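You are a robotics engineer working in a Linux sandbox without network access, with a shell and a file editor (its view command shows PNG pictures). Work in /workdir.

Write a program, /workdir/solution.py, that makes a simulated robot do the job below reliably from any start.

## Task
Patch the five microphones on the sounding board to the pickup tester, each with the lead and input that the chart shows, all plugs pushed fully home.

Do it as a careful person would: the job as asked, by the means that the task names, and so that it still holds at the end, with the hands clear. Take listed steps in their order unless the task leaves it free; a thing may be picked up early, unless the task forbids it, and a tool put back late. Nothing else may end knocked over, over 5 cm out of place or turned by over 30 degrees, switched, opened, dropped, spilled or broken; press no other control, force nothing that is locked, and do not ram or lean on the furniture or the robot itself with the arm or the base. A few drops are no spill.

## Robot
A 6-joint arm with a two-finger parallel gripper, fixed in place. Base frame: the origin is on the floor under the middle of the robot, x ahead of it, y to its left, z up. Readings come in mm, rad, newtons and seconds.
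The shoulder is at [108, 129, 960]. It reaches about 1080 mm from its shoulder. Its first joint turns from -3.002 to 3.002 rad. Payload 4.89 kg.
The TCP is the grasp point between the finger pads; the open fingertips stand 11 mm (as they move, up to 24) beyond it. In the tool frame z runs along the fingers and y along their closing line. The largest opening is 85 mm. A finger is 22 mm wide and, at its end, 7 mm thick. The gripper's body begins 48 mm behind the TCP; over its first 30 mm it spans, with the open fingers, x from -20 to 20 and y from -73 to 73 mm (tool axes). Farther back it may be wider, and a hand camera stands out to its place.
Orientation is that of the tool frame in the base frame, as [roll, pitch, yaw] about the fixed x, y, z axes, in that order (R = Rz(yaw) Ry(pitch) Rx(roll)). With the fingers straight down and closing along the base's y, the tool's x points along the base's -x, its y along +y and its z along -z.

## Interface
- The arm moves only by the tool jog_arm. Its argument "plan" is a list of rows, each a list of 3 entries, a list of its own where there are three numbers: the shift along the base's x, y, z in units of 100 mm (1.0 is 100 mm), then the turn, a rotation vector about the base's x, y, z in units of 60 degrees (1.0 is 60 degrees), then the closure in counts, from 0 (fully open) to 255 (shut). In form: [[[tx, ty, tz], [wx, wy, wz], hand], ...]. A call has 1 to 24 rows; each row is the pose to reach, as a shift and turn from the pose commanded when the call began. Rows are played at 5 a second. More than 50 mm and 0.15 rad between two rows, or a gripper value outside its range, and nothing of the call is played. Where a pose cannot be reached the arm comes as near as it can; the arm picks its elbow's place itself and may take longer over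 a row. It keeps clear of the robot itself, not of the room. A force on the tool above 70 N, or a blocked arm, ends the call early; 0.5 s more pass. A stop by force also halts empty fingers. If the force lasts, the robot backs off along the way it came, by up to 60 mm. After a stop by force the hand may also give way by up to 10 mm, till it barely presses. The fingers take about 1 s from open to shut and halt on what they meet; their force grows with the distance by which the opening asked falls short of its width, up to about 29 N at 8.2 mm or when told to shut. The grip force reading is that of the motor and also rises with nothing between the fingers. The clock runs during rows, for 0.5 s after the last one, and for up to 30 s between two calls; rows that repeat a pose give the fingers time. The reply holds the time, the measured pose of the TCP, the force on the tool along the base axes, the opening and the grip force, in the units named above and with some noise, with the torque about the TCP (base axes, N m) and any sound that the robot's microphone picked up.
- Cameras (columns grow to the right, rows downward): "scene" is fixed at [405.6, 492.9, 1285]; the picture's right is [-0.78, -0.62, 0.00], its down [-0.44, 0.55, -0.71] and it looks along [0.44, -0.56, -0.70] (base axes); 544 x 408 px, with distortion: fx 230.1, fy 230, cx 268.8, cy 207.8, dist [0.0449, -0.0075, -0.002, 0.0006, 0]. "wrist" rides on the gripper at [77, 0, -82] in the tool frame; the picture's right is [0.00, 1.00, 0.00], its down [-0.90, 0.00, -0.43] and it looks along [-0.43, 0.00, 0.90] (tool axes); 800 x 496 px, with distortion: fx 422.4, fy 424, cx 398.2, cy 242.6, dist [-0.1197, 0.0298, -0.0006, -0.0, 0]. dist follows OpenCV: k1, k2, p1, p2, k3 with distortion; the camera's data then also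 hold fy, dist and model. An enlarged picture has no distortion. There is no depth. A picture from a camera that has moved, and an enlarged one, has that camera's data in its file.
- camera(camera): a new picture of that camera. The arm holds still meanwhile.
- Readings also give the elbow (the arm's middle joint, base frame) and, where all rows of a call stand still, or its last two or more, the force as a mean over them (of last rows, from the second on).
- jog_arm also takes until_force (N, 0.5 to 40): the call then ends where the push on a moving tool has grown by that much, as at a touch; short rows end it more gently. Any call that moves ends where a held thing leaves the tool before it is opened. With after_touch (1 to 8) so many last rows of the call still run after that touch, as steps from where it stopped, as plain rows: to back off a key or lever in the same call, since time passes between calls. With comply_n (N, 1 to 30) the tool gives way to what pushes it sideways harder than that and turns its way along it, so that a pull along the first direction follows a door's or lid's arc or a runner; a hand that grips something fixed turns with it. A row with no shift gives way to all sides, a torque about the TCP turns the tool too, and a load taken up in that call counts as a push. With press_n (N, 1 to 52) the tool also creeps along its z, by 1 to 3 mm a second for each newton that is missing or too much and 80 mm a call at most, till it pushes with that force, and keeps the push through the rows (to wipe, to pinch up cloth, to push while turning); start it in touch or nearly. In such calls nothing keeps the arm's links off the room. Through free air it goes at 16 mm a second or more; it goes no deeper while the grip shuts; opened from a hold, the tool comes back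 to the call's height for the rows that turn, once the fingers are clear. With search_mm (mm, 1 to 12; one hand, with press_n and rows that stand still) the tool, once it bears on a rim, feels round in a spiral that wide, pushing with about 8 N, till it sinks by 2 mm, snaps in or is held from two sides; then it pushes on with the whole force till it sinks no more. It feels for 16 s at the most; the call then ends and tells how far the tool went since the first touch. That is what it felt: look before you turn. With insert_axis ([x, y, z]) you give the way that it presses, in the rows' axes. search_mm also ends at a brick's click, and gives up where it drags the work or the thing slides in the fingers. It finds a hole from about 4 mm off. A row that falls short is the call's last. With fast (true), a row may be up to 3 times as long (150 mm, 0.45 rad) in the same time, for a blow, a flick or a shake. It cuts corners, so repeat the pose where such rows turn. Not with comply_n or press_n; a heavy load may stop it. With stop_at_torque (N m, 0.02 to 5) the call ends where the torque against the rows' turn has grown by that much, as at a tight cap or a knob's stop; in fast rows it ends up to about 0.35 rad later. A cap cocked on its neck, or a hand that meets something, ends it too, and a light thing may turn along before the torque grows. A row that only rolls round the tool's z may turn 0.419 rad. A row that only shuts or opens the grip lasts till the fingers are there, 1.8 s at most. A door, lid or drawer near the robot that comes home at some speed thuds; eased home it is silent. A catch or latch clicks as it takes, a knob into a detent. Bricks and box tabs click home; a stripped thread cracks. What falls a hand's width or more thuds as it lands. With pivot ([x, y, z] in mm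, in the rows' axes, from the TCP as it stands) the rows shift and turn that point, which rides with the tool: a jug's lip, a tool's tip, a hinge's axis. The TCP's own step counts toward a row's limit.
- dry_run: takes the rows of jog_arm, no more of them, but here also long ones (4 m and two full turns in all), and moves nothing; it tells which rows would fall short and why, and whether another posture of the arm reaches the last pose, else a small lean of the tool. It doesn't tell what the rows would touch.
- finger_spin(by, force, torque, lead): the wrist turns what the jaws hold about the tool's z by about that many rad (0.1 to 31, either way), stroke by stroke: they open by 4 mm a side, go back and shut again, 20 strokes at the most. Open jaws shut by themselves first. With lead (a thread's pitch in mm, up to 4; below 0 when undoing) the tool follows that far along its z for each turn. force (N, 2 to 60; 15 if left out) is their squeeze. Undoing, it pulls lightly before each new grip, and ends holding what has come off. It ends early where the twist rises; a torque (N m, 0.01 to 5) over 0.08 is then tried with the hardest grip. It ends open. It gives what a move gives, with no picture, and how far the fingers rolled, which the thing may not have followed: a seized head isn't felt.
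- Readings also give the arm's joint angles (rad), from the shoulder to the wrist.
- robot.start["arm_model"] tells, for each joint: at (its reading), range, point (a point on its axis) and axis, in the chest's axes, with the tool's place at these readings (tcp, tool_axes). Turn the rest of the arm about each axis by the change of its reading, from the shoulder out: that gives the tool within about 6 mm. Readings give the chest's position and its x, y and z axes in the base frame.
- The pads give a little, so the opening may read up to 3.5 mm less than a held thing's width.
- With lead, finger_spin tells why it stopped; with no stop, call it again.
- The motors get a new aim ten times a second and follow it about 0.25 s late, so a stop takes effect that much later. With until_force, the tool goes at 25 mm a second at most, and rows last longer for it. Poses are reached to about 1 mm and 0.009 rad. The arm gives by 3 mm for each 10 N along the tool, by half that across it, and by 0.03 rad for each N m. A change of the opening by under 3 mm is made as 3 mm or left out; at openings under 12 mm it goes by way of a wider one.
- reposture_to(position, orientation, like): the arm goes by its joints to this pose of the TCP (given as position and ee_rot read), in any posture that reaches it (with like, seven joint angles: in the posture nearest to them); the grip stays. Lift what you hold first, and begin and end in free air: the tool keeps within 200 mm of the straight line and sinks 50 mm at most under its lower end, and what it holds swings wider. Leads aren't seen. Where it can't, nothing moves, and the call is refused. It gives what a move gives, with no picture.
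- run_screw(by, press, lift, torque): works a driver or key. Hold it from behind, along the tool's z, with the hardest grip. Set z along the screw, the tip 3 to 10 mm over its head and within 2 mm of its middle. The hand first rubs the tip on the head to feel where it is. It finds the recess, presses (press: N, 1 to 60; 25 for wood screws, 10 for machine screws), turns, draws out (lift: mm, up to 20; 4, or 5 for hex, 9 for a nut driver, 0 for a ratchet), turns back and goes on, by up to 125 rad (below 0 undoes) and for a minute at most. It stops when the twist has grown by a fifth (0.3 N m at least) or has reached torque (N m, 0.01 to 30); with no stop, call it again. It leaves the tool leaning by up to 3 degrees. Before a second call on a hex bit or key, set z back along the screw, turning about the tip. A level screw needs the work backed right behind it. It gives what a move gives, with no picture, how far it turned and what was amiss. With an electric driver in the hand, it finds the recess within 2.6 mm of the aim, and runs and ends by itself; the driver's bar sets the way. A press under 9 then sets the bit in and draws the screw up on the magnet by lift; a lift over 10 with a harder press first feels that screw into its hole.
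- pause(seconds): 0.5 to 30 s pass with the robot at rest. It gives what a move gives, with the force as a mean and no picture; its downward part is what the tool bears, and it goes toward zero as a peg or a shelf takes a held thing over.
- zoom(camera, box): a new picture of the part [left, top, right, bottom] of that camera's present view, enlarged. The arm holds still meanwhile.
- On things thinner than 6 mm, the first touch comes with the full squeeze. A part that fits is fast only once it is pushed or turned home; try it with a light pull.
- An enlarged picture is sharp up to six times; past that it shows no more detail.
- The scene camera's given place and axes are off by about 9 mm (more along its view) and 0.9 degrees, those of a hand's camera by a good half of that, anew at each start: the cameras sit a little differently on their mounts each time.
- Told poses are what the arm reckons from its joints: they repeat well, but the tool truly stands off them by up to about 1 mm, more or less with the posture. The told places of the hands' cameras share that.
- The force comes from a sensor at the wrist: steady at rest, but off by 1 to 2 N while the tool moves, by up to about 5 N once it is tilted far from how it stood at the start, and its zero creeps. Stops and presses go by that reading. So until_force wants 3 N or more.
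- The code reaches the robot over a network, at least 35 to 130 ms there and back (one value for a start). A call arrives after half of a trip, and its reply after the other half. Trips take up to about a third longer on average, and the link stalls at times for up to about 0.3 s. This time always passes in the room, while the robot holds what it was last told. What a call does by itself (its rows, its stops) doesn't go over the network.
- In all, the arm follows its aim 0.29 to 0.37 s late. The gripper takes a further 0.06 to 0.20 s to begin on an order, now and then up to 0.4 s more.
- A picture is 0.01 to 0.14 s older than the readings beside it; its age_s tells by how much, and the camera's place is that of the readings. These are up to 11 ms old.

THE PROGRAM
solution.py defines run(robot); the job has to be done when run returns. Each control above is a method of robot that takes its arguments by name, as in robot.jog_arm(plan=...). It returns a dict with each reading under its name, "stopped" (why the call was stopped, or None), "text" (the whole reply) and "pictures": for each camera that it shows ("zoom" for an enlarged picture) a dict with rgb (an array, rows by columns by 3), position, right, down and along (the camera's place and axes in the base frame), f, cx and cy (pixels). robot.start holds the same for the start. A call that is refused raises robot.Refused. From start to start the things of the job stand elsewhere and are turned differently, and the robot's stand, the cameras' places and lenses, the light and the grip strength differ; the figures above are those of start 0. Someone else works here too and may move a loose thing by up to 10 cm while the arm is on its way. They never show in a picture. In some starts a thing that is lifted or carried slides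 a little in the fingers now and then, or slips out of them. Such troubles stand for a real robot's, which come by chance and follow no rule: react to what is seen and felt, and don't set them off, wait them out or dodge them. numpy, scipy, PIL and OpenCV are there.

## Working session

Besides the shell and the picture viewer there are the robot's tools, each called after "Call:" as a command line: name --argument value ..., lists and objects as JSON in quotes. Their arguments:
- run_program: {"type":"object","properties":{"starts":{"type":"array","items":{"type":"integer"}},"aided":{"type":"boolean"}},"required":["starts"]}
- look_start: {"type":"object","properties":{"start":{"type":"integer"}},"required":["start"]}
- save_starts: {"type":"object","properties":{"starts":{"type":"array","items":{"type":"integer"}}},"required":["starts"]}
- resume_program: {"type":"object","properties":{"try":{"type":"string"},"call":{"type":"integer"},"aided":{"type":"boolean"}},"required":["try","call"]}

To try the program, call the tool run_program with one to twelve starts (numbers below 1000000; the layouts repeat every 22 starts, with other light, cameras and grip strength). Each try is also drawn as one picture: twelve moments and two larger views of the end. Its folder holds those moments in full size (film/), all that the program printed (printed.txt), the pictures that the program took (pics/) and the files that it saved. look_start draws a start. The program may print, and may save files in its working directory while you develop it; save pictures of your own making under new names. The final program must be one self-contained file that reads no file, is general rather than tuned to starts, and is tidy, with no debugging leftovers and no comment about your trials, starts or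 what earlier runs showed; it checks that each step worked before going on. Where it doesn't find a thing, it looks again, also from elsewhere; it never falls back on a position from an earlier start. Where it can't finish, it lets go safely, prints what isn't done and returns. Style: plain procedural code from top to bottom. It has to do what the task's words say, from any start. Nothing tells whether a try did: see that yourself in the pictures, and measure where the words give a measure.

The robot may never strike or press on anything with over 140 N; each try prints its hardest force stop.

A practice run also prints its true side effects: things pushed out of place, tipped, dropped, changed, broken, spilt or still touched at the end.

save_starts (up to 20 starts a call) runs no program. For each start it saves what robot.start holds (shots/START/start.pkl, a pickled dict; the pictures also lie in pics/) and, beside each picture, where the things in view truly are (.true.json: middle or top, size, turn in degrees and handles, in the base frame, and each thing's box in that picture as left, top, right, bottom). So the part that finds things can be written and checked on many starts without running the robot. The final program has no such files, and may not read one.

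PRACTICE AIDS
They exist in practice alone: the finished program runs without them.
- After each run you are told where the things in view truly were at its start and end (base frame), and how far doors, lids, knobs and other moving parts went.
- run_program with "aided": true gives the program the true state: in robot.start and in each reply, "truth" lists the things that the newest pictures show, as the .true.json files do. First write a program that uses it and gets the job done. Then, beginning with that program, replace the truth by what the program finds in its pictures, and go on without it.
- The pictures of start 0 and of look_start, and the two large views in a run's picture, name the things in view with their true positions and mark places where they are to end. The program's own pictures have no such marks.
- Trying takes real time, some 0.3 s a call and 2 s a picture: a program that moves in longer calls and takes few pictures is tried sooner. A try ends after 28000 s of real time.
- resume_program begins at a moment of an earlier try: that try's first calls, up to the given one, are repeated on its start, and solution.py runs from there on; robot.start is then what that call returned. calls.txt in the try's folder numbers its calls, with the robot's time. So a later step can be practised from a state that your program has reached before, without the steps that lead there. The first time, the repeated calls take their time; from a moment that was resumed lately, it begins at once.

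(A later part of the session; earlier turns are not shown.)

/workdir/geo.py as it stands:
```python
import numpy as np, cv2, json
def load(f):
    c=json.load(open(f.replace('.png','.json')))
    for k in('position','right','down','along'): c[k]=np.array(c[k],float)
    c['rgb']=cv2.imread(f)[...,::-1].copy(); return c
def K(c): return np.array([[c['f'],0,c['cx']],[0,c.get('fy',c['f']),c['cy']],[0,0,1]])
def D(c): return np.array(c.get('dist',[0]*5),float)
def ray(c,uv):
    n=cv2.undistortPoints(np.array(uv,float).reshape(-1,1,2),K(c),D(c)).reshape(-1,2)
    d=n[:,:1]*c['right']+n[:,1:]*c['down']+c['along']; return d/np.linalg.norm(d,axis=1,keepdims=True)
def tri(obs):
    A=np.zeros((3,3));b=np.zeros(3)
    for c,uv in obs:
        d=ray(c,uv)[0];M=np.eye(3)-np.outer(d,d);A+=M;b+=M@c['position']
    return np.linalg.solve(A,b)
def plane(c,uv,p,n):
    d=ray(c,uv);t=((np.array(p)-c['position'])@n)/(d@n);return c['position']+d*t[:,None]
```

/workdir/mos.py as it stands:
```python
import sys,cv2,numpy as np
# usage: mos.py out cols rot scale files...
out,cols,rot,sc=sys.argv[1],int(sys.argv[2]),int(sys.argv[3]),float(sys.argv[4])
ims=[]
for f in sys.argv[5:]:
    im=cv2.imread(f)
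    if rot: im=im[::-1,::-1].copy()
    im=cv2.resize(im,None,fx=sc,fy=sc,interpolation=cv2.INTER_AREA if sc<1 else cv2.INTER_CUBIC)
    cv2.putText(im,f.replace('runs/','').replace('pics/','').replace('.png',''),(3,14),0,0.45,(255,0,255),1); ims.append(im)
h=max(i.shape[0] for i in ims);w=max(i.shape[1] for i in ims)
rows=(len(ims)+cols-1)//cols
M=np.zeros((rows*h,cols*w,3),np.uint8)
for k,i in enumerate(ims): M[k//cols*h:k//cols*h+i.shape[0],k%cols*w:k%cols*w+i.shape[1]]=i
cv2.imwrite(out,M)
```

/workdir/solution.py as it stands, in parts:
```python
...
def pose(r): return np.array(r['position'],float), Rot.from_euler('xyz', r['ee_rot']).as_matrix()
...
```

Call:
run_program --starts '[0,2]'

```text
start 0: the program ran to its end; ended at 29 s after 21 calls; force stops 0; side effects: none; picture: runs/007_start0/film.png
truly, at the start (base frame, mm): red patch lead middle [667.0, 339.0, 743.0]; red jack plug middle [500.0, 171.0, 747.0], turned -49.0 degrees; red jack plug middle [835.0, 505.0, 747.0], turned -49.0 degrees; white patch lead middle [699.0, 254.0, 743.0]; white jack plug middle [539.0, 80.0, 747.0], turned -47.0 degrees; white jack plug middle [860.0, 427.0, 747.0], turned -47.0 degrees; green patch lead middle [562.0, 383.0, 743.0]; green jack plug middle [388.0, 222.0, 747.0], turned -52.0 degrees; green jack plug middle [736.0, 542.0, 747.0], turned -51.0 degrees; yellow patch lead middle [744.0, 358.0, 743.0]; yellow jack plug middle [585.0, 183.0, 747.0], turned -47.0 degrees; yellow jack plug middle [905.0, 532.0, 747.0], turned -46.0 degrees; blue patch lead middle [633.0, 358.0, 743.0]; blue jack plug middle [461.0, 194.0, 747.0], turned -51.0 degrees; blue jack plug middle [805.0, 519.0, 747.0], turned -50.0 degrees
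truly, at the end (base frame, mm): red patch lead middle [667.0, 339.0, 743.0]; red jack plug middle [500.0, 171.0, 747.0], turned -49.0 degrees; red jack plug middle [835.0, 505.0, 747.0], turned -49.0 degrees; white patch lead middle [699.0, 254.0, 743.0]; white jack plug middle [539.0, 80.0, 747.0], turned -47.0 degrees; white jack plug middle [860.0, 427.0, 747.0], turned -47.0 degrees; green patch lead middle [562.0, 383.0, 743.0]; green jack plug middle [388.0, 222.0, 747.0], turned -52.0 degrees; green jack plug middle [736.0, 542.0, 747.0], turned -51.0 degrees; yellow patch lead middle [744.0, 358.0, 743.0]; yellow jack plug middle [585.0, 183.0, 747.0], turned -47.0 degrees; yellow jack plug middle [905.0, 532.0, 747.0], turned -46.0 degrees; blue patch lead middle [633.0, 358.0, 743.0]; blue jack plug middle [461.0, 194.0, 747.0], turned -51.0 degrees; blue jack plug middle [805.0, 519.0, 747.0], turned -50.0 degrees
[707.8, 333.2, 1101.7] [0.131, 0.754, 0.0, 0.642, 0.997, 1.091, 0.82]
[695.7, 343.4, 1079.3] [0.073, 0.965, 0.0, 0.429, 0.506, 0.836, 0.496]
[553.3, 306.7, 887.8] [0.033, 0.663, 0.0, 1.491, 1.236, 0.867, 0.457]
[743.5853205  496.4146795  887.55994536] time: 11.9
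position: [734.8, 488.2, 887.1]
ee_rot: [-3.136, -1.075, 2.35]
ft_force: [1.5, 1.6, 3.3]
torque: [-0.39, -0.17, 0.28]
width: 85.1
gripper_force: 0.0
joint angles: [0.237, 1.424, 0.0, 0.021, 0.677, 0.721, 0.665]
elbow: [467.1, 105.9, 1021.9]
out of reach, approached as far as the arm can: row 6 (row 6: joint 3 at its end (1 is at the shoulder); short by 13.0 mm and 0.0 rad)
joints allow a turn about the tool's z of: [2.269, -3.665]
chest position: [0.1, 0.0, 960.1]
chest axes: [[1.0, 0.0, 0.0], [0.0, 1.0, 0.0], [0.0, 0.0, 1.0]]
[734.8, 488.2, 887.1] [0.237, 1.424, 0.0, 0.021, 0.677, 0.721, 0.665]
[715.3, 334.1, 1090.0] [0.25, 0.611, 0.0, 0.885, 1.426, 1.457, -2.112]
[537.9, 322.1, 907.7] [0.202, 0.377, 0.0, 1.738, 1.868, 1.21, -2.197]
[728.6, 512.3, 908.6] [0.379, 1.025, 0.0, 0.634, 1.471, 1.169, -2.014]
[660.5, 379.0, 1127.5] [0.202, 0.653, 0.0, 0.754, 1.051, 1.068, -2.244]

start 2: the program ran to its end; ended at 29 s after 21 calls; force stops 0; side effects: none; picture: runs/007_start2/film.png
truly, at the start (base frame, mm): red patch lead middle [639.0, 379.0, 743.0]; red jack plug middle [475.0, 209.0, 747.0], turned -48.0 degrees; red jack plug middle [804.0, 548.0, 747.0], turned -48.0 degrees; white patch lead middle [725.0, 344.0, 743.0]; white jack plug middle [560.0, 174.0, 747.0], turned -48.0 degrees; white jack plug middle [890.0, 513.0, 747.0], turned -48.0 degrees; green patch lead middle [638.0, 502.0, 743.0]; green jack plug middle [479.0, 330.0, 747.0], turned -44.0 degrees; green jack plug middle [792.0, 678.0, 747.0], turned -47.0 degrees; yellow patch lead middle [686.0, 366.0, 743.0]; yellow jack plug middle [529.0, 190.0, 747.0], turned -46.0 degrees; yellow jack plug middle [845.0, 542.0, 747.0], turned -46.0 degrees; blue patch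 lead middle [637.0, 531.0, 744.0]; blue jack plug middle [462.0, 384.0, 747.0], turned -36.0 degrees; blue jack plug middle [831.0, 661.0, 747.0], turned -48.0 degrees
truly, at the end (base frame, mm): red patch lead middle [639.0, 379.0, 743.0]; red jack plug middle [475.0, 209.0, 747.0], turned -48.0 degrees; red jack plug middle [804.0, 548.0, 747.0], turned -48.0 degrees; white patch lead middle [725.0, 344.0, 743.0]; white jack plug middle [560.0, 174.0, 747.0], turned -48.0 degrees; white jack plug middle [890.0, 513.0, 747.0], turned -48.0 degrees; green patch lead middle [638.0, 502.0, 743.0]; green jack plug middle [479.0, 330.0, 747.0], turned -44.0 degrees; green jack plug middle [792.0, 678.0, 747.0], turned -47.0 degrees; yellow patch lead middle [686.0, 366.0, 743.0]; yellow jack plug middle [529.0, 190.0, 747.0], turned -46.0 degrees; yellow jack plug middle [845.0, 542.0, 747.0], turned -46.0 degrees; blue patch lead middle [637.0, 531.0, 744.0]; blue jack plug middle [462.0, 384.0, 747.0], turned -36.0 degrees; blue jack plug middle [831.0, 661.0, 747.0], turned -48.0 degrees
[707.2, 333.6, 1102.0] [0.134, 0.754, 0.0, 0.637, 0.997, 1.1, 0.822]
[696.5, 343.5, 1079.8] [0.072, 0.969, 0.0, 0.424, 0.501, 0.834, 0.501]
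[552.6, 306.5, 887.7] [0.033, 0.661, 0.0, 1.494, 1.239, 0.869, 0.459]
[743.5853205  496.4146795  887.55994536] time: 11.8
position: [734.7, 488.3, 887.2]
ee_rot: [3.14, -1.079, 2.357]
ft_force: [-3.0, -2.4, -0.9]
torque: [0.25, -0.23, -0.45]
width: 85.0
gripper_force: 0.0
joint angles: [0.237, 1.412, 0.0, 0.045, 0.689, 0.717, 0.661]
elbow: [465.9, 105.1, 1026.8]
out of reach, approached as far as the arm can: row 6 (row 6: joint 3 at its end (1 is at the shoulder); short by 12.0 mm and 0.0 rad)
joints allow a turn about the tool's z of: [2.269, -3.665]
chest position: [-0.0, -0.1, 960.2]
chest axes: [[1.0, 0.0, 0.0], [0.0, 1.0, 0.0], [0.0, 0.0, 1.0]]
[734.7, 488.3, 887.2] [0.237, 1.412, 0.0, 0.045, 0.689, 0.717, 0.661]
[714.9, 334.5, 1089.0] [0.25, 0.614, 0.0, 0.881, 1.419, 1.456, -2.112]
[538.2, 322.5, 909.8] [0.202, 0.374, 0.0, 1.738, 1.868, 1.21, -2.197]
[727.6, 511.7, 908.3] [0.379, 1.021, 0.0, 0.641, 1.475, 1.173, -2.016]
[661.0, 379.8, 1126.5] [0.204, 0.661, 0.0, 0.744, 1.042, 1.073, -2.243]
```

```bash
cd /workdir; python3 mos.py v/a.png 2 0 1 $(ls runs/007_start2/pics/*wrist.png | tail -n +2)
```

```text
(no output)
```

View /workdir/v/a.png

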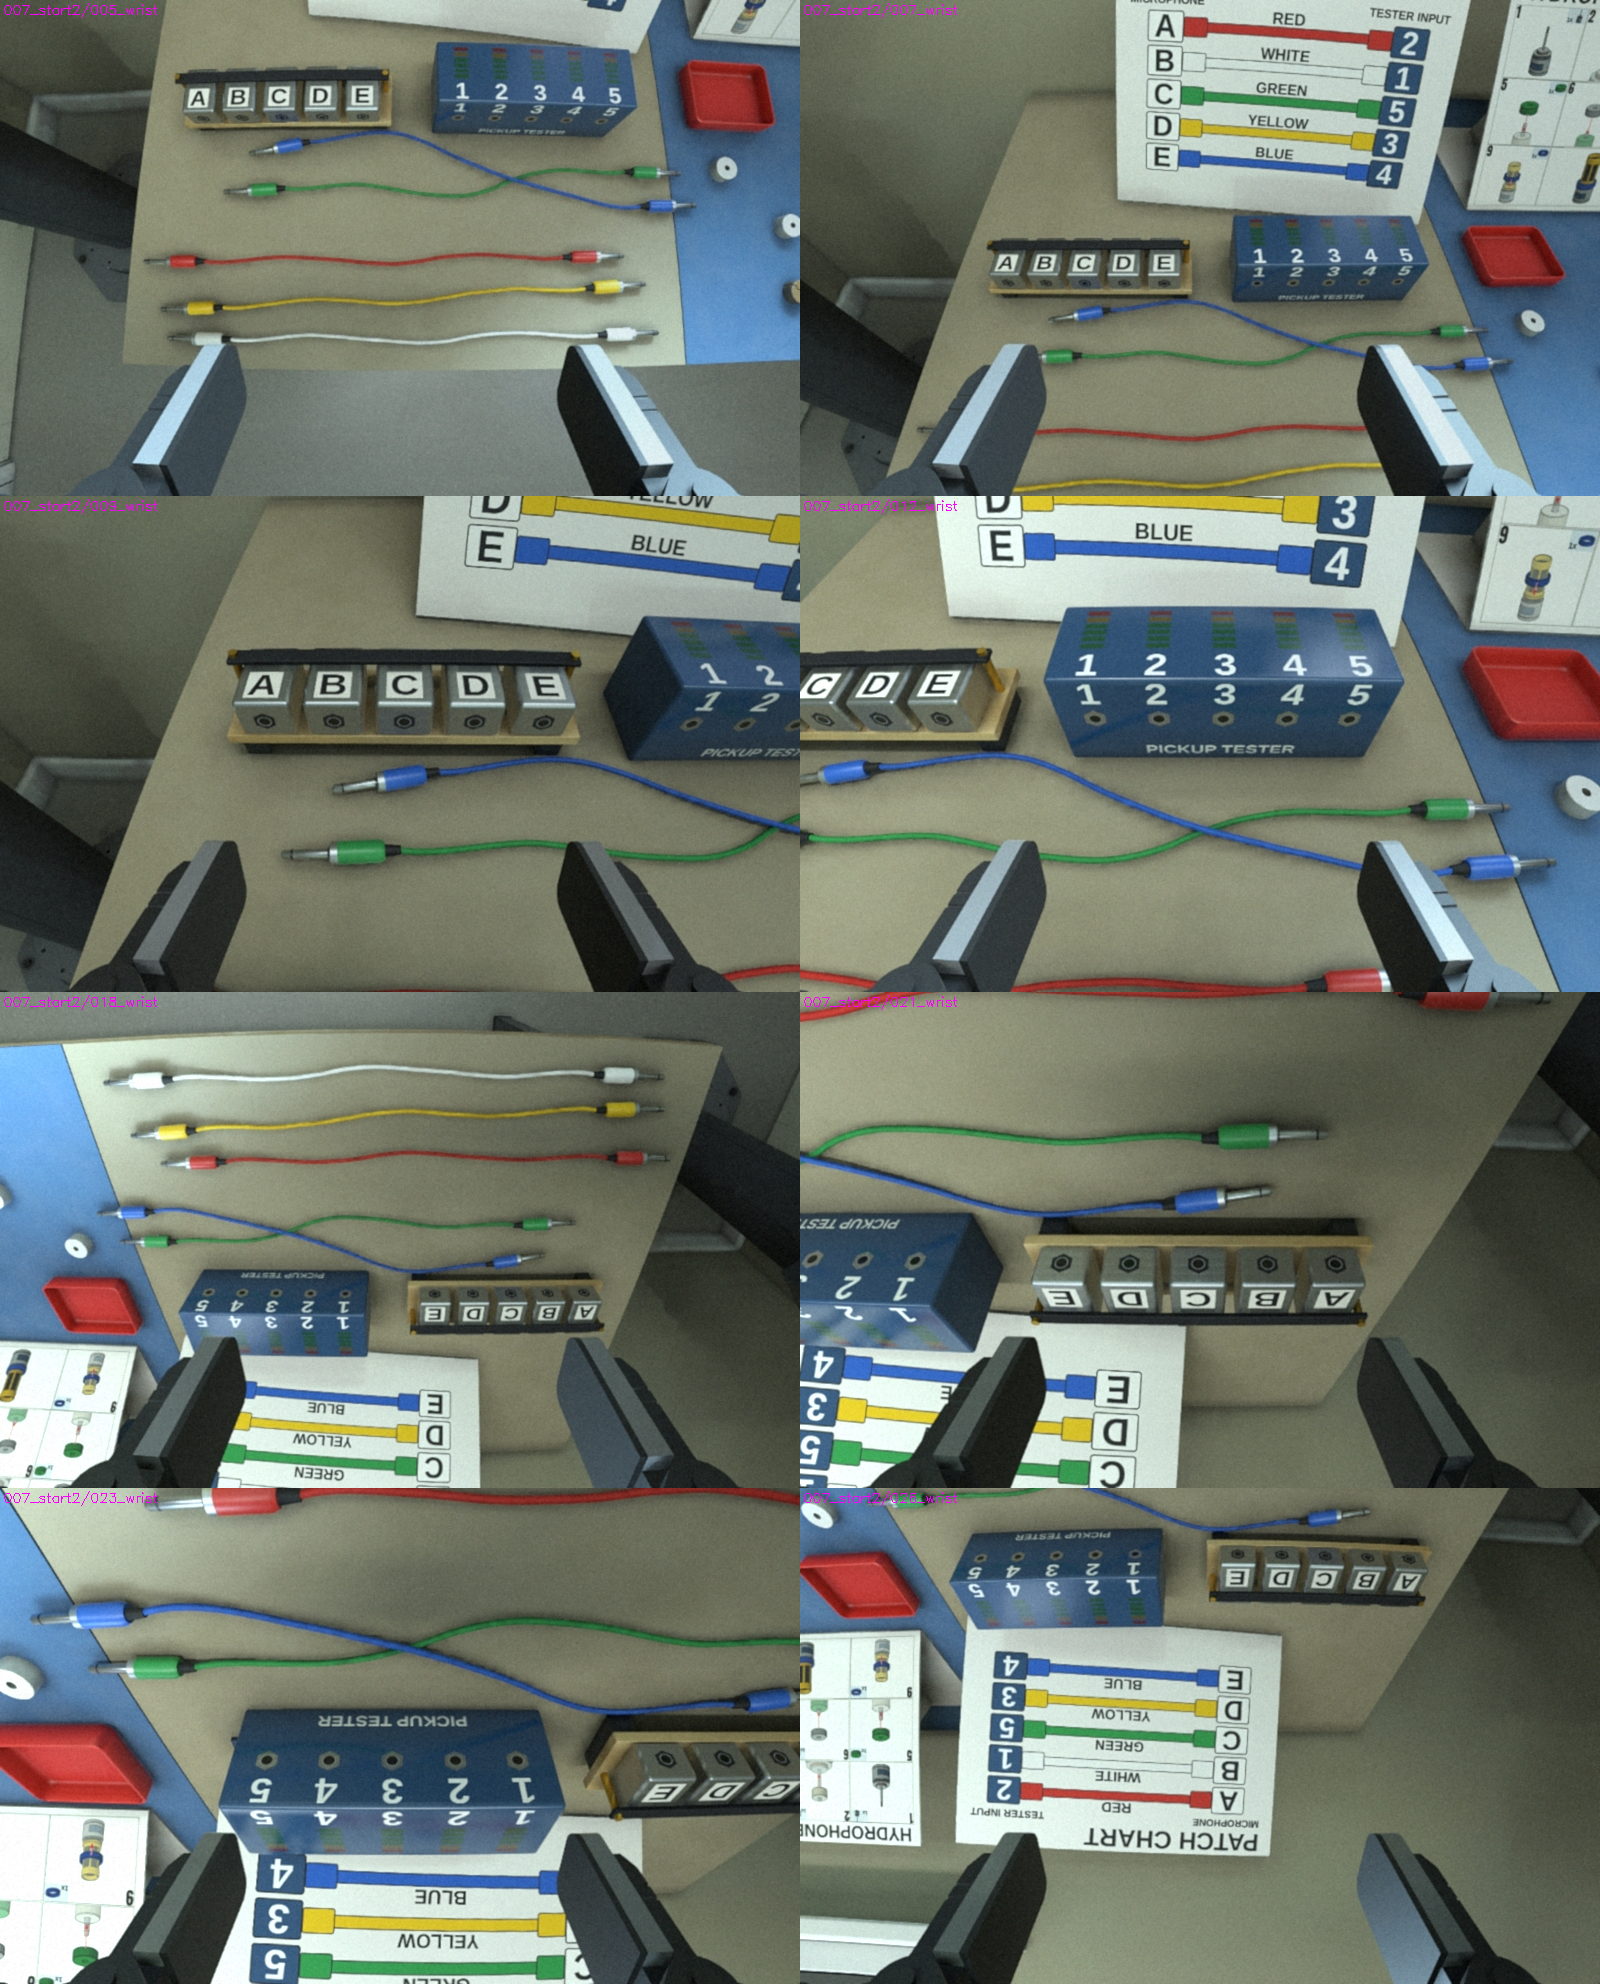

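```bash
cd /workdir; cat >> geo.py <<'EOF'
def proj(c,P):
    d=np.asarray(P,float)-c['position']; z=d@c['along']; x=d@c['right']/z; y=d@c['down']/z
    k1,k2,p1,p2,k3=D(c); r=x*x+y*y; s=1+r*(k1+r*(k2+r*k3))
    return np.stack([c['cx']+c['f']*(x*s+2*p1*x*y+p2*(r+2*x*x)), c['cy']+c.get('fy',c['f'])*(y*s+p1*(r+2*y*y)+2*p2*x*y)],-1)
def rect(c,o,eu,ev,us,vs):
    P=np.array(o)+us[None,:,None]*eu+vs[:,None,None]*ev
    m=proj(c,P).astype(np.float32)
    return cv2.remap(c['rgb'],m[...,0],m[...,1],cv2.INTER_CUBIC)
EOF
python3 -c "
from geo import *
d='runs/005_start8/pics/'
c5,c7,c9,c10,c12,c15,c16=[load(d+n+'.png') for n in ['005_wrist','007_wrist','009_wrist','010_zoom','012_wrist','015_wrist','016_zoom']]
Z=np.array([0,0,1.]);u=np.array([.7071,.7071,0]);w=np.cross(Z,u)
o=np.array([491.8,373.3,787.1]);t=np.array([681.3,564.1,785.9])
us=np.arange(-120,120,1/6)
ims=[rect(c10,o,u,-Z,us,np.arange(-30,50,1/6)),rect(c10,o+17*Z,u,-w,us,np.arange(-50,5,1/6)),rect(c15,t,u,-Z,us,np.arange(-40,50,1/6)),rect(c5,t+34*Z,u,-w,us,np.arange(-80,5,1/6))]
cv2.imwrite('v/a.png',np.vstack(ims)[...,::-1])
"
```

```text
(no output)
```

View /workdir/v/a.png

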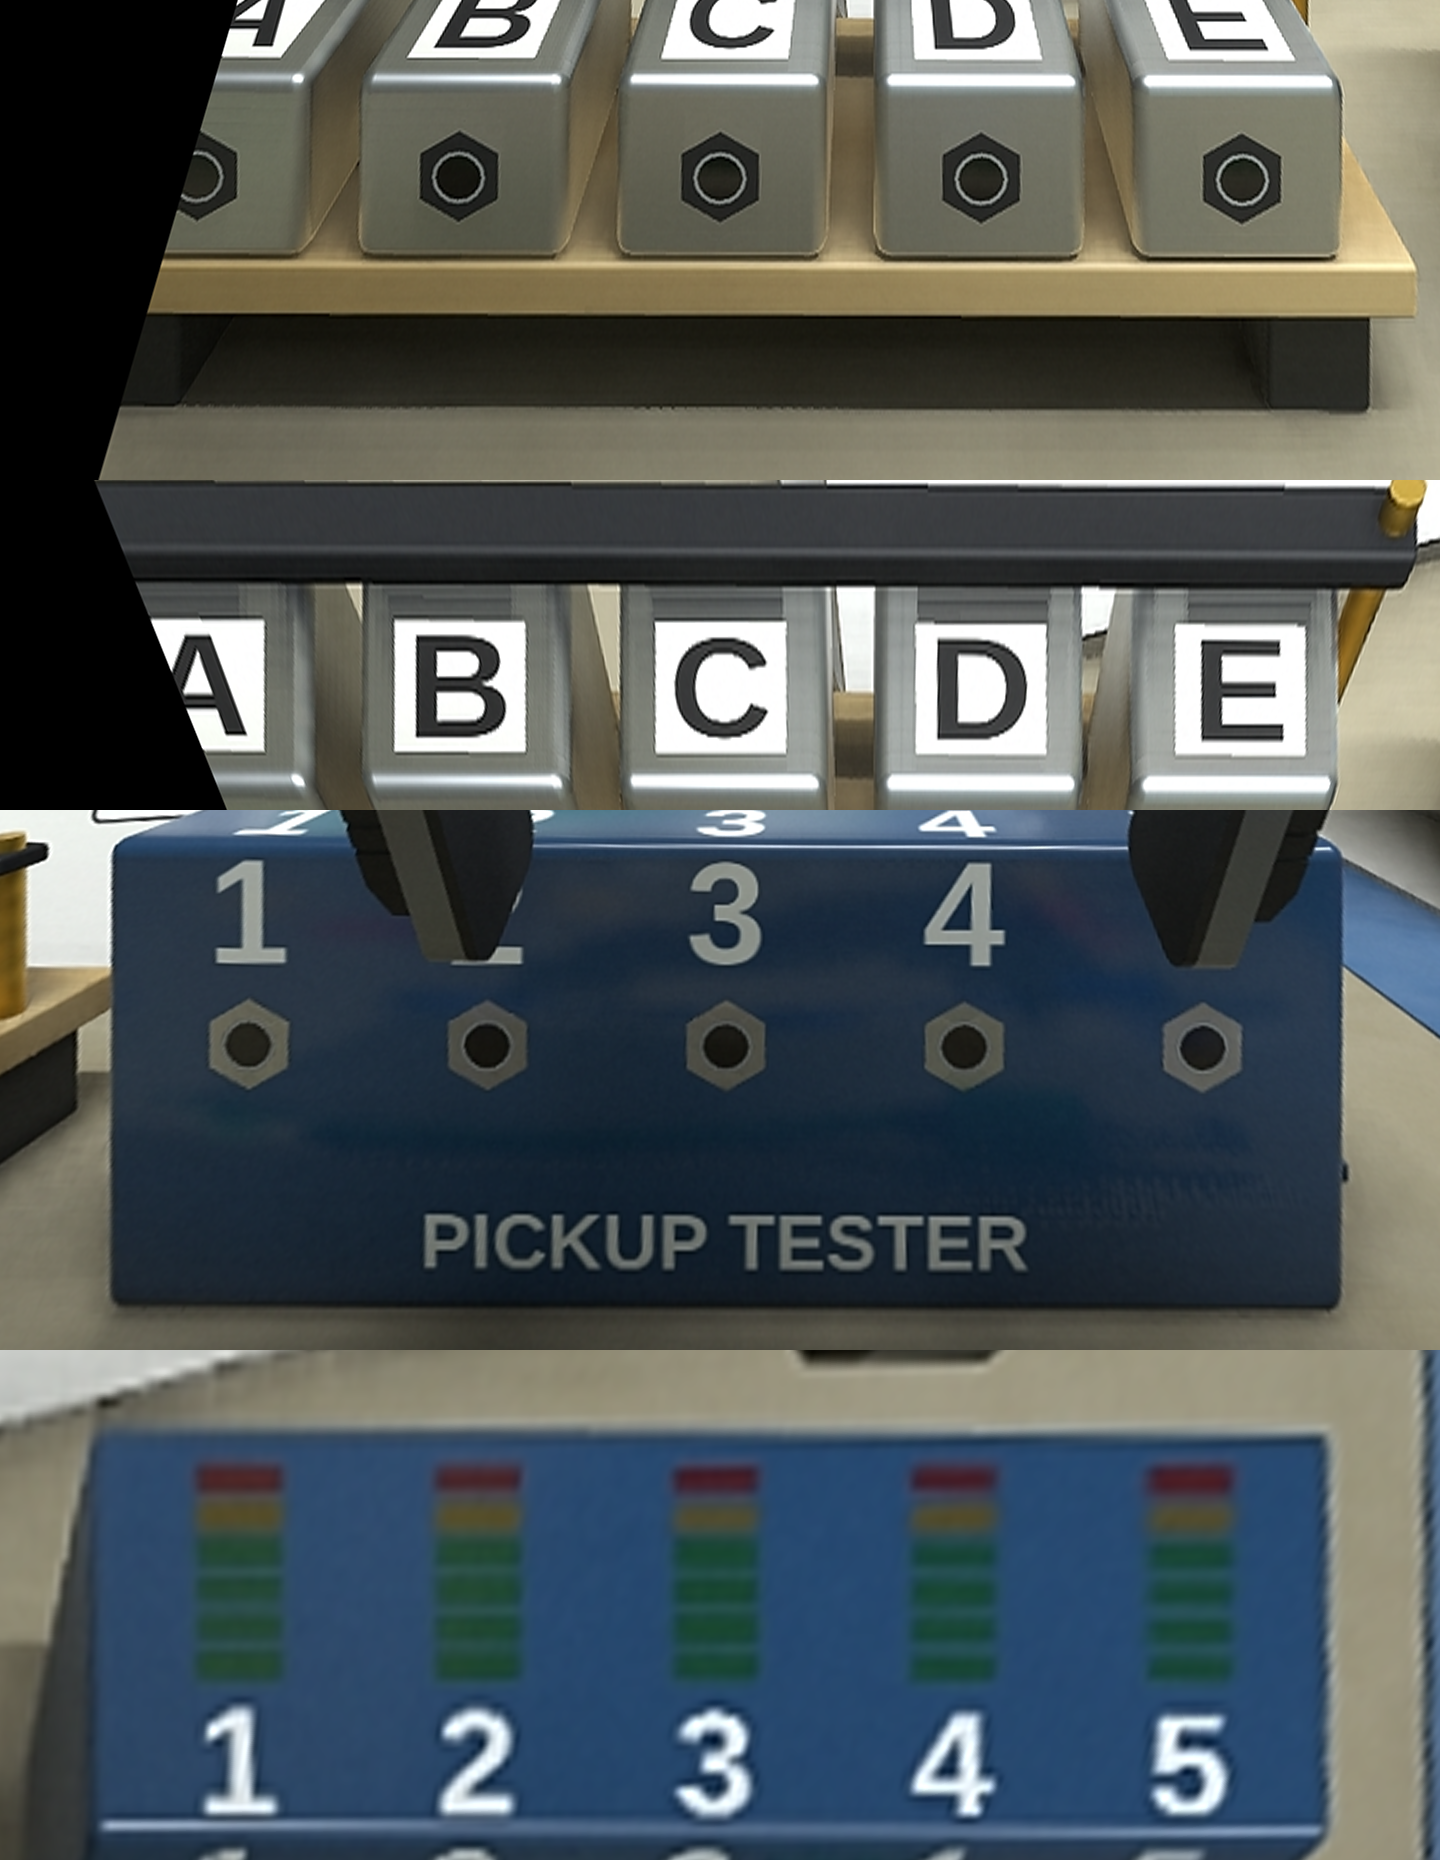

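```bash
cd /workdir; mkdir -p src; cat > src/a_base.py <<'EOF'
"""Patch the five microphones to the pickup tester as the chart shows.

The hand camera finds the sounding board and the tester and is calibrated on
their sockets; then the chart is read, and the plugs are picked up and pushed
home one by one. Lengths are in mm and angles in rad, in the base frame.
"""
import itertools

import cv2
import numpy as np
from scipy import ndimage
from scipy.optimize import least_squares, linear_sum_assignment
from scipy.spatial.transform import Rotation

UP = np.array([0.0, 0.0, 1.0])
DEG = np.pi / 180

# The hand camera as mounted, in the tool frame: place, and right, down, along.
MOUNT_PLACE = np.array([77.0, 0.0, -82.0])
MOUNT_AXES = np.array([[0.0, -0.9022, -0.4313], [1.0, 0.0, 0.0], [0.0, -0.4313, 0.9022]])

# Socket spacing, and where each label lies: above and behind its socket.
DEVICES = {
    "board": dict(labels="ABCDE", pitch=44.0, top=17.0, back=15.5, ink=-1),
    "tester": dict(labels="12345", pitch=40.0, top=34.0, back=11.0, ink=1),
}
SOCKET_HEIGHT = 46.0
LABEL_HEIGHT = 17.0

# Centre lines of the printed characters, in hundredths of their height.
STROKES = {
    "A": [[-40, 46, 0, -44, 40, 46], [-24, 17, 24, 17]],
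    "B": [[-33, -42, -33, 42, 12, 42, 30, 35, 36, 20, 29, 5, 10, -2, -33, -2],
          [-33, -42, 12, -42, 27, -35, 31, -22, 25, -8, 10, -2]],
    "C": [[35, -24, 22, -38, 2, -43, -22, -36, -35, -16, -37, 0, -35, 16, -22, 36, 2, 43, 22, 38, 37, 22]],
    "D": [[-33, -42, -33, 42, 2, 42, 24, 34, 35, 16, 37, 0, 35, -16, 24, -34, 2, -42, -33, -42]],
    "E": [[33, -42, -29, -42, -29, 42, 35, 42], [-29, -1, 29, -1]],
    "1": [[-24, -27, 4, -43, 4, 42], [-25, 42, 28, 42]],
    "2": [[-24, -25, -16, -39, 0, -43, 17, -38, 24, -24, 17, -8, -14, 18, -26, 42, 27, 42]],
    "3": [[-24, -27, -15, -39, 0, -43, 16, -39, 23, -25, 16, -8, -5, -2, 18, 4, 26, 21, 18, 38, 0, 43, -17, 39, -26, 26]],
    "4": [[15, 44, 15, -43, -32, 22, 33, 22]],
    "5": [[24, -42, -19, -42, -23, -1, -8, -9, 6, -10, 21, -2, 27, 16, 19, 37, 0, 43, -16, 39, -25, 28]],
}


class Trouble(Exception):
    """A step did not work."""


# ------------------------------------------------------------------ geometry

def unit(v):
    return v / np.linalg.norm(v, axis=-1, keepdims=True)


def level(azimuth):
    return np.array([np.cos(azimuth), np.sin(azimuth), 0.0])


def azimuth_of(v):
    return np.arctan2(v[1], v[0])


def wrap(angle):
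    return (angle + np.pi) % (2 * np.pi) - np.pi


def turn(vector):
    return Rotation.from_rotvec(vector).as_matrix()


def tool_axes(azimuth, lean=0.0, roll=0.0):
    """Fingers down, camera towards the azimuth; lean points the fingers that way, roll to its right."""
    x = level(azimuth)
    return turn(-roll * x) @ np.column_stack([x, np.cross(x, UP), -UP]) @ turn([0, lean, 0])


# ------------------------------------------------------------------- pictures

def make_view(picture, correction):
    """A hand picture with the tool's pose and the corrected camera pose."""
    told = np.column_stack([picture["right"], picture["down"], picture["along"]])
    tool = Rotation.from_matrix(told @ MOUNT_AXES.T).as_matrix()
    view = dict(rgb=picture["rgb"], tool=tool, tcp=np.array(picture["position"]) - tool @ MOUNT_PLACE,
                focal=np.array([picture["f"], picture.get("fy", picture["f"])]),
                centre=np.array([picture["cx"], picture["cy"]]),
                dist=np.array(picture.get("dist", np.zeros(5)), float))
    return corrected(view, correction)


def corrected(view, correction):
    return dict(view, place=view["tcp"] + view["tool"] @ (MOUNT_PLACE + correction[:3]),
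                axes=view["tool"] @ turn(correction[3:]) @ MOUNT_AXES)


def project(view, points):
    """Pixels of points; those behind the camera or far beside it land outside the picture."""
    local = (points - view["place"]) @ view["axes"]
    x, y = (np.clip(local[..., i] / np.maximum(local[..., 2], 1e-3), -1.5, 1.5) for i in (0, 1))
    k1, k2, p1, p2, k3 = view["dist"]
    r = x * x + y * y
    radial = 1 + r * (k1 + r * (k2 + r * k3))
    bent = np.stack([x * radial + 2 * p1 * x * y + p2 * (r + 2 * x * x),
                     y * radial + 2 * p2 * x * y + p1 * (r + 2 * y * y)], -1)
    return bent * view["focal"] + view["centre"]


def rays(view, pixels):
    matrix = np.array([[view["focal"][0], 0, view["centre"][0]], [0, view["focal"][1], view["centre"][1]], [0, 0, 1]])
    flat = cv2.undistortPoints(np.array(pixels, float).reshape(-1, 1, 2), matrix, view["dist"]).reshape(-1, 2)
    return unit(np.column_stack([flat, np.ones(len(flat))]) @ view["axes"].T)


def on_plane(view, pixels, point, normal):
    along = rays(view, pixels)
    return view["place"] + along * (((point - view["place"]) @ normal) / (along @ normal))[:, None]


def in_picture(view, points, margin=0):
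    pixels = project(view, points)
    return np.all((pixels >= margin) & (pixels < np.array(view["rgb"].shape[1::-1]) - 1 - margin), axis=-1)


def sample(view, points, image=None):
    """The picture's colours at a grid of points."""
    pixels = project(view, points).astype(np.float32)
    image = view["rgb"].astype(np.float32) if image is None else image
    return cv2.remap(image, pixels[..., 0], pixels[..., 1], cv2.INTER_LINEAR, borderMode=cv2.BORDER_REPLICATE)


def grid(middle, right, down, half_width, half_height, step):
    across, rows = (np.arange(-round(half / step), round(half / step) + 1) * step for half in (half_width, half_height))
    return middle + across[None, :, None] * right + rows[:, None, None] * down


def glyph(character, height, size):
    """A bright character of that height in pixels, in the middle of a square."""
    canvas = np.zeros((size * 8, size * 8), np.uint8)
    for stroke in STROKES[character]:
        line = np.reshape(stroke, (-1, 2)) * height * 0.08 + size * 4 - 0.5
        cv2.polylines(canvas, [np.round(line).astype(np.int32)], False, 255, max(1, round(height * 1.4)))
    return cv2.resize(canvas, (size, size), interpolation=cv2.INTER_AREA).astype(np.float32)


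def match(image, template):
    """Correlation of the template centred on each pixel."""
    score = cv2.matchTemplate(image, template, cv2.TM_CCOEFF_NORMED)
    return np.pad(score, [(n // 2, n // 2) for n in template.shape[:2]])


def peak(score):
    """The best score and its place from the map's middle, to a fraction of a pixel."""
    row, column = np.unravel_index(np.argmax(score[1:-1, 1:-1]), np.subtract(score.shape, 2))
    near = score[row:row + 3, column:column + 3]
    fine = [(line[0] - line[2]) / min(2 * (line[0] - 2 * line[1] + line[2]), -1e-9) for line in (near[1], near[:, 1])]
    return near[1, 1], np.array([column + 1, row + 1]) + np.clip(fine, -1, 1) - (np.array(score.shape[::-1]) - 1) / 2


EOF
cat > src/b_dev.py <<'EOF'
# -------------------------------------------------- the board and the tester

def sockets(name, pose):
    """The five sockets of a device whose pose is its middle socket and the way in."""
    return pose[:3] + np.outer(np.arange(-2, 3) * DEVICES[name]["pitch"], np.cross(level(pose[3]), UP))


def label_scores(view, name, middle, azimuth, half, step):
    """How well the device's row of five labels fits around each point of a level grid."""
    device, inward = DEVICES[name], level(azimuth)
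    points = grid(middle, np.cross(inward, UP), -inward, half + 2.5 * device["pitch"], half + 15, step)
    image = device["ink"] * sample(view, points).min(axis=2)
    image += np.indices(image.shape).sum(axis=0) % 2 * 6.0
    seen = in_picture(view, points)
    size = 2 * round(10.5 / step) + 1
    total = 0
    for i, character in enumerate(device["labels"]):
        template = ndimage.gaussian_filter(glyph(character, LABEL_HEIGHT / step, size), 0.8 / step)
        total = total + np.roll(match(image, template) * seen, round((2 - i) * device["pitch"] / step), axis=1)
    return total / 5, points


def find_device(view, name, middle):
    """Rough pose of a device from its labels, or None. The middle is a point on the bench."""
    device = DEVICES[name]
    rise = (SOCKET_HEIGHT + device["top"]) * UP

    def best(around, azimuths, half, step):
        found = []
        for azimuth in azimuths:
            score, points = label_scores(view, name, around, azimuth, half, step)
            found.append((score.max(), azimuth, points.reshape(-1, 3)[score.argmax()]))
        return max(found, key=lambda entry: entry[0])

    facing = azimuth_of(view["axes"][:, 2])
    _, azimuth, point = best(middle + rise, facing + np.arange(-60, 61, 2) * DEG, 300, 2.0)
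    score, azimuth, point = best(point, azimuth + np.arange(-2, 2.1, 0.5) * DEG, 8, 1.0)
    if score < 0.5:
        return None
    return np.append(point - device["top"] * UP - device["back"] * level(azimuth), azimuth)


def socket_template(name, step):
    """A hexagonal nut round a dark hole: dark on a microphone, bright on the tester."""
    x, y, _ = np.moveaxis(grid(np.zeros(3), np.eye(3)[0], np.eye(3)[1], 9.5, 9.5, step), -1, 0)
    radius = np.hypot(x, y)
    across = np.maximum(abs(x), 0.5 * abs(x) + 0.866 * abs(y))
    face, nut, rim, hole = (1.0, 0.2, 0.9, 0.1) if name == "board" else (0.35, 1.0, 1.0, 0.1)
    shade = np.select([radius < 3.8, radius < 4.4, across < 6.6], [hole, rim, nut], face)
    return ndimage.gaussian_filter(shade, 0.4 / step).astype(np.float32)


def spot_sockets(view, name, pose, slack):
    """Pixels of the sockets that show clearly, by their index."""
    step, right = 0.25, np.cross(level(pose[3]), UP)
    template = socket_template(name, step)
    found = {}
    for index, socket in enumerate(sockets(name, pose)):
        points = grid(socket, right, -UP, 9.5 + slack, 9.5 + slack, step)
        score, shift = peak(match(sample(view, points)[..., :2].mean(axis=2), template))
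        spot = socket + step * (shift[0] * right - shift[1] * UP)
        if score > 0.6 and in_picture(view, grid(spot, right, UP, 9, 9, 9)).all():
            found[index] = project(view, spot)
    return found


def calibrate(sightings, poses, correction):
    """Fit the camera's mounting error and both devices' poses to all socket sightings."""
    def errors(x):
        result = [x[:3] / 5.0, x[3:6] / 0.01, [(x[8] - x[12]) / 0.3]]
        for view, name, found in sightings:
            points = sockets(name, x[6:10] if name == "board" else x[10:14])[list(found)]
            view = corrected(view, x[:6])
            scale = np.linalg.norm(points - view["place"], axis=1, keepdims=True) / view["focal"][0]
            result.append(((project(view, points) - np.array(list(found.values()))) * scale / 0.3).ravel())
        return np.concatenate(result)

    fit = least_squares(errors, np.concatenate([correction, poses["board"], poses["tester"]]),
                        loss="soft_l1", x_scale="jac")
    return dict(board=fit.x[6:10], tester=fit.x[10:14]), fit.x[:6], 0.3 * np.sqrt(np.mean(fit.fun[7:] ** 2))


EOF
cat > dev.py <<'EOF'
import glob, json, os, time
for _f in sorted(glob.glob('/workdir/src/[a-z]_*.py')): exec(compile(open(_f).read(),_f,'exec'))
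np.set_printoptions(precision=2,suppress=True,linewidth=200)
def loadpic(f):
    c=json.load(open(f.replace('.png','.json')))
    c['rgb']=cv2.imread(f)[...,::-1].copy(); return c
def lv(f,corr=np.zeros(6)): return make_view(loadpic(f),np.array(corr,float))
def save(f,im): cv2.imwrite('/workdir/v/'+f,np.clip(im,0,255).astype(np.uint8)[...,::-1] if im.ndim==3 else np.clip(im,0,255).astype(np.uint8))
def tile(ims,cols):
    h=max(i.shape[0] for i in ims);w=max(i.shape[1] for i in ims)
    M=np.zeros(((len(ims)+cols-1)//cols*h,cols*w,3),np.uint8)
    for k,i in enumerate(ims): M[k//cols*h:k//cols*h+i.shape[0],k%cols*w:k%cols*w+i.shape[1]]=np.clip(i if i.ndim==3 else i[...,None],0,255)
    return M
EOF
cat > t1.py <<'EOF'
from dev import *
import sys
for d in sys.argv[1:]:
    fs=sorted(glob.glob(d+'/pics/*wrist.png'))[1:]
    V=[lv(f) for f in fs]
    t=time.time()
    poses={n:find_device(V[4],n,np.array([590,460,740.])) for n in DEVICES}
    print(d,poses,time.time()-t)
    corr=np.zeros(6)
    for slack,idx in ((12,[2,3,5,6]),(3,range(8))):
        S=[]
        for i in idx:
            for n in DEVICES:
                f=spot_sockets(corrected(V[i],corr),n,poses[n],slack)
                if f: S.append((V[i],n,f))
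        poses,corr,rms=calibrate(S,poses,corr); print([len(s[2]) for s in S],poses,corr[:3],corr[3:]/DEG,rms)
    for v,n,f in S:
        v=corrected(v,corr); P=sockets(n,poses[n])[list(f)]
        e=(project(v,P)-np.array(list(f.values())))*np.linalg.norm(P-v['place'],axis=1,keepdims=True)/422
        print(n,list(f),e.T.ravel())
EOF
python3 t1.py runs/007_start0 runs/007_start2
python3 -c "
import pickle,numpy as np
from scipy.spatial.transform import Rotation as R
A=[];B=[]
for s in range(40):
    d=pickle.load(open(f'shots/{s}/start.pkl','rb'));w=d['pictures']['wrist'];T=R.from_euler('xyz',d['ee_rot']).as_matrix()
    A.append(T.T@np.c_[w['right'],w['down'],w['along']]);B.append(T.T@(w['position']-d['position']))
print(np.mean(A,0),np.std(A,0),np.mean(B,0),np.std(B,0))"
```

```text
runs/007_start0 {'board': array([463.11, 340.57, 786.  ,   2.35]), 'tester': array([650.31, 531.14, 786.  ,   2.36])} 6.563130617141724
[5, 3, 1, 5, 5, 3, 1, 5] {'board': array([451.27, 339.79, 777.25,   2.36]), 'tester': array([641.82, 531.  , 777.08,   2.36])} [-6.01  1.93  5.21] [-0.4   1.04 -0.23] 0.29146239178473515
[5, 5, 3, 1, 5, 5, 3, 1, 5, 5, 5] {'board': array([453.55, 337.07, 780.95,   2.36]), 'tester': array([644.37, 528.46, 780.86,   2.36])} [-3.03  1.66  0.79] [-0.45  0.71 -0.27] 0.17649375007492413
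board [0, 1, 2, 3, 4] [ 0.49  0.42  0.3   0.29  0.16 -0.07 -0.04 -0.02  0.01  0.03]
board [0, 1, 2, 3, 4] [-0.23 -0.15 -0.12 -0.11 -0.14 -0.06 -0.06 -0.11 -0.13 -0.14]
tester [0, 1, 2] [-0.12 -0.15 -0.29 -0.15 -0.17 -0.13]
board [4] [-0.26  0.3 ]
tester [0, 1, 2, 3, 4] [ 0.18  0.13  0.04 -0.01 -0.07  0.14  0.15  0.14  0.13  0.15]
board [0, 1, 2, 3, 4] [ 0.17  0.14  0.12  0.08  0.11 -0.03  0.   -0.03 -0.04 -0.06]
tester [0, 1, 2] [-0.22 -0.26 -0.41 -0.14 -0.15 -0.22]
board [4] [0.16 0.41]
tester [0, 1, 2, 3, 4] [-0.06  0.07  0.17  0.23  0.42  0.3   0.21  0.2   0.16  0.11]
board [0, 1, 2, 3, 4] [-0.34 -0.13 -0.08 -0.06  0.03 -0.17 -0.19 -0.04  0.01  0.09]
tester [0, 1, 2, 3, 4] [-0.09 -0.09  0.03 -0.06  0.06 -0.03 -0.   -0.02  0.09 -0.  ]
runs/007_start2 {'board': array([448.51, 411.06, 786.  ,   2.36]), 'tester': array([643.22, 608.15, 786.  ,   2.36])} 6.096592903137207
[1, 5, 2, 3, 5] {'board': array([458.7 , 408.43, 795.49,   2.36]), 'tester': array([649.78, 599.54, 795.49,   2.36])} [-2.5  -4.3  -0.27] [-0.15 -0.13 -0.27] 0.05425833601975736
[1, 5, 5, 5, 2, 3, 5, 5, 5] {'board': array([456.18, 411.07, 791.29,   2.36]), 'tester': array([647.03, 602.16, 791.43,   2.36])} [-4.36 -4.07  4.86] [-0.09 -0.07 -0.29] 0.2974496005287985
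tester [4] [-0.01  0.16]
board [0, 1, 2, 3, 4] [ 1.34  1.08  0.68  0.52  0.35  0.02  0.01  0.   -0.01 -0.02]
tester [0, 1, 2, 3, 4] [-0.23 -0.27 -0.41 -0.57 -0.74 -0.05 -0.04 -0.04 -0.04 -0.04]
board [0, 1, 2, 3, 4] [-0.14 -0.13 -0.1   0.02  0.09 -0.   -0.07 -0.03 -0.07 -0.03]
tester [0, 1] [ 0.15  0.36 -0.06 -0.16]
board [2, 3, 4] [ 0.12 -0.02 -0.    0.14  0.12  0.12]
tester [0, 1, 2, 3, 4] [ 0.08 -0.01  0.09  0.18  0.22  0.14  0.1   0.15  0.14  0.04]
board [0, 1, 2, 3, 4] [-0.56 -0.39 -0.43 -0.27 -0.22 -0.04 -0.08 -0.04 -0.   -0.08]
tester [0, 1, 2, 3, 4] [-0.11  0.04  0.02  0.16  0.24 -0.05 -0.08 -0.01 -0.01  0.02]
[[-6.69802048e-05 -9.02595595e-01 -4.30497355e-01]
 [ 1.00000105e+00 -1.56516275e-04  1.66969798e-04]
 [-2.27844575e-04 -4.30497524e-01  9.02589828e-01]] [[1.13679180e-03 4.40159293e-04 9.29605093e-04]
 [3.20546968e-06 1.06078825e-03 1.27201880e-03]
 [1.19368335e-03 9.29468731e-04 4.37927249e-04]] [ 7.68043721e+01  5.37217110e-02 -8.13049209e+01] [0.6923133  0.78369986 0.21305972]
```

```bash
cd /workdir; python3 - <<'EOF'
s=open('src/a_base.py').read()
s=s.replace('''# The hand camera as mounted, in the tool frame: place, and right, down, along.
MOUNT_PLACE = np.array([77.0, 0.0, -82.0])
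MOUNT_AXES = np.array([[0.0, -0.9022, -0.4313], [1.0, 0.0, 0.0], [0.0, -0.4313, 0.9022]])

''','')
a=s.index('def make_view'); b=s.index('def project')
s=s[:a]+'''def make_view(picture, correction):
    """A hand picture with its camera's pose, corrected for the way it sits on its mount."""
    axes = Rotation.from_matrix(np.column_stack([picture["right"], picture["down"], picture["along"]])).as_matrix()
    view = dict(rgb=picture["rgb"], told=(np.array(picture["position"], float), axes),
                focal=np.array([picture["f"], picture.get("fy", picture["f"])]),
                centre=np.array([picture["cx"], picture["cy"]]),
                dist=np.array(picture.get("dist", np.zeros(5)), float))
    return corrected(view, correction)


def corrected(view, correction):
    place, axes = view["told"]
    return dict(view, place=place + axes @ correction[:3], axes=axes @ turn(correction[3:]))


'''+s[b:]
open('src/a_base.py','w').write(s)
EOF
cat > src/c_arm.py <<'EOF'
# -------------------------------------------------------------------- the arm

def pose_of(reading):
    return np.array(reading["position"], float), Rotation.from_euler("xyz", reading["ee_rot"]).as_matrix()


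def jog(rig, rows, **options):
    """Play rows of (shift in mm, turn in rad) with the present closure."""
    plan = [[(np.asarray(shift) / 100).tolist(), (np.asarray(spin) / (60 * DEG)).tolist(), int(rig["closure"])]
            for shift, spin in rows]
    rig["now"] = rig["robot"].jog_arm(plan=plan, **options)
    return rig["now"]


def move(rig, place, axes=None, speed=1.0, rest=1):
    """Go in a straight line to a pose in free air."""
    start, start_axes = pose_of(rig["now"])
    shift = place - start
    spin = np.zeros(3) if axes is None else Rotation.from_matrix(axes @ start_axes.T).as_rotvec()
    count = int(max(np.linalg.norm(shift) / 45, np.linalg.norm(spin) / 0.14) / speed) + 1
    if count + rest > 24:
        move(rig, start + shift / 2, turn(spin / 2) @ start_axes, speed, 0)
        return move(rig, place, turn(spin) @ start_axes, speed, rest)
    shares = np.append(np.arange(1, count + 1) / count, np.ones(rest))
    reply = jog(rig, [(shift * share, spin * share) for share in shares])
    if reply["stopped"]:
        raise Trouble("the arm was stopped: " + reply["stopped"])


def snap(rig):
    return make_view(rig["robot"].camera(camera="wrist")["pictures"]["wrist"], rig["correction"])


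def look_at(rig, target, axes, distance, dip=0.0):
    """Take a picture from that far off, with the target that far (rad) above the picture's middle."""
    place, camera = rig["mount"]
    along = np.cos(dip) * camera[:, 2] - np.sin(dip) * camera[:, 1]
    move(rig, target - axes @ (place + distance * along), axes, rest=3)
    return snap(rig)


def start_rig(robot):
    place, axes = pose_of(robot.start)
    camera, camera_axes = make_view(robot.start["pictures"]["wrist"], np.zeros(6))["told"]
    return dict(robot=robot, now=robot.start, closure=0, correction=np.zeros(6),
                mount=(axes.T @ (camera - place), axes.T @ camera_axes))


EOF
mkdir -p exp; cat > exp/cal.py <<'EOF'
def run(robot):
    rig=start_rig(robot); print(rig['mount'])
    p,R=pose_of(robot.start)
    move(rig,np.array([p[0],p[1],1130]))
    move(rig,np.array([600,330,1130]),tool_axes(130*DEG))
    mid=np.array([590,460,740.])
    v=look_at(rig,mid,tool_axes(135*DEG,45*DEG),480,5*DEG)
    poses={n:find_device(v,n,mid) for n in DEVICES}; print(poses)
    def L(n,az,lean,roll,dist,dip=5):
        R=tool_axes(poses[n][3]+az*DEG,lean*DEG,roll*DEG)
        pl,cam=rig['mount']; al=np.cos(dip*DEG)*cam[:,2]-np.sin(dip*DEG)*cam[:,1]
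        t=poses[n][:3]-R@(pl+dist*al)
        look_at(rig,poses[n][:3],R,dist,dip*DEG)
        q,Q=pose_of(rig['now']); print(n,az,lean,roll,dist,np.round(t),np.round(q-t,1),np.round(Rotation.from_matrix(Q@R.T).as_rotvec(),3),rig['now']['joint angles'])
    L('tester',-20,60,0,300)
    L('tester',-30,60,0,200)
    L('board',0,65,0,200)
    L('board',35,65,0,200)
    L('board',-35,65,0,200)
    move(rig,np.array([600,330,950]),tool_axes(130*DEG))
    move(rig,np.array([600,330,950]),tool_axes(220*DEG))
    move(rig,np.array([600,330,950]),tool_axes(-45*DEG))
    L('board',180,0,0,190)
    L('board',180,-25,0,190)
    L('board',180,-25,0,350)
    L('board',180,-45,0,200)
    L('board',145,-25,0,200)
    L('board',205,-25,0,200)
    L('board',180,-20,30,200)
    L('board',180,-20,-30,200)
    L('tester',180,-25,0,200)
    L('tester',150,-25,0,200)
    L('tester',180,0,-15,200)
    L('tester',180,-25,-30,200)
EOF
cat > mk.sh <<'EOF'
#!/bin/bash
cd /workdir; cat src/[a-y]_*.py ${1:-src/z_run.py} > solution.py; python3 -m py_compile solution.py
EOF
chmod +x mk.sh; ./mk.sh exp/cal.py
```

```text
(no output)
```

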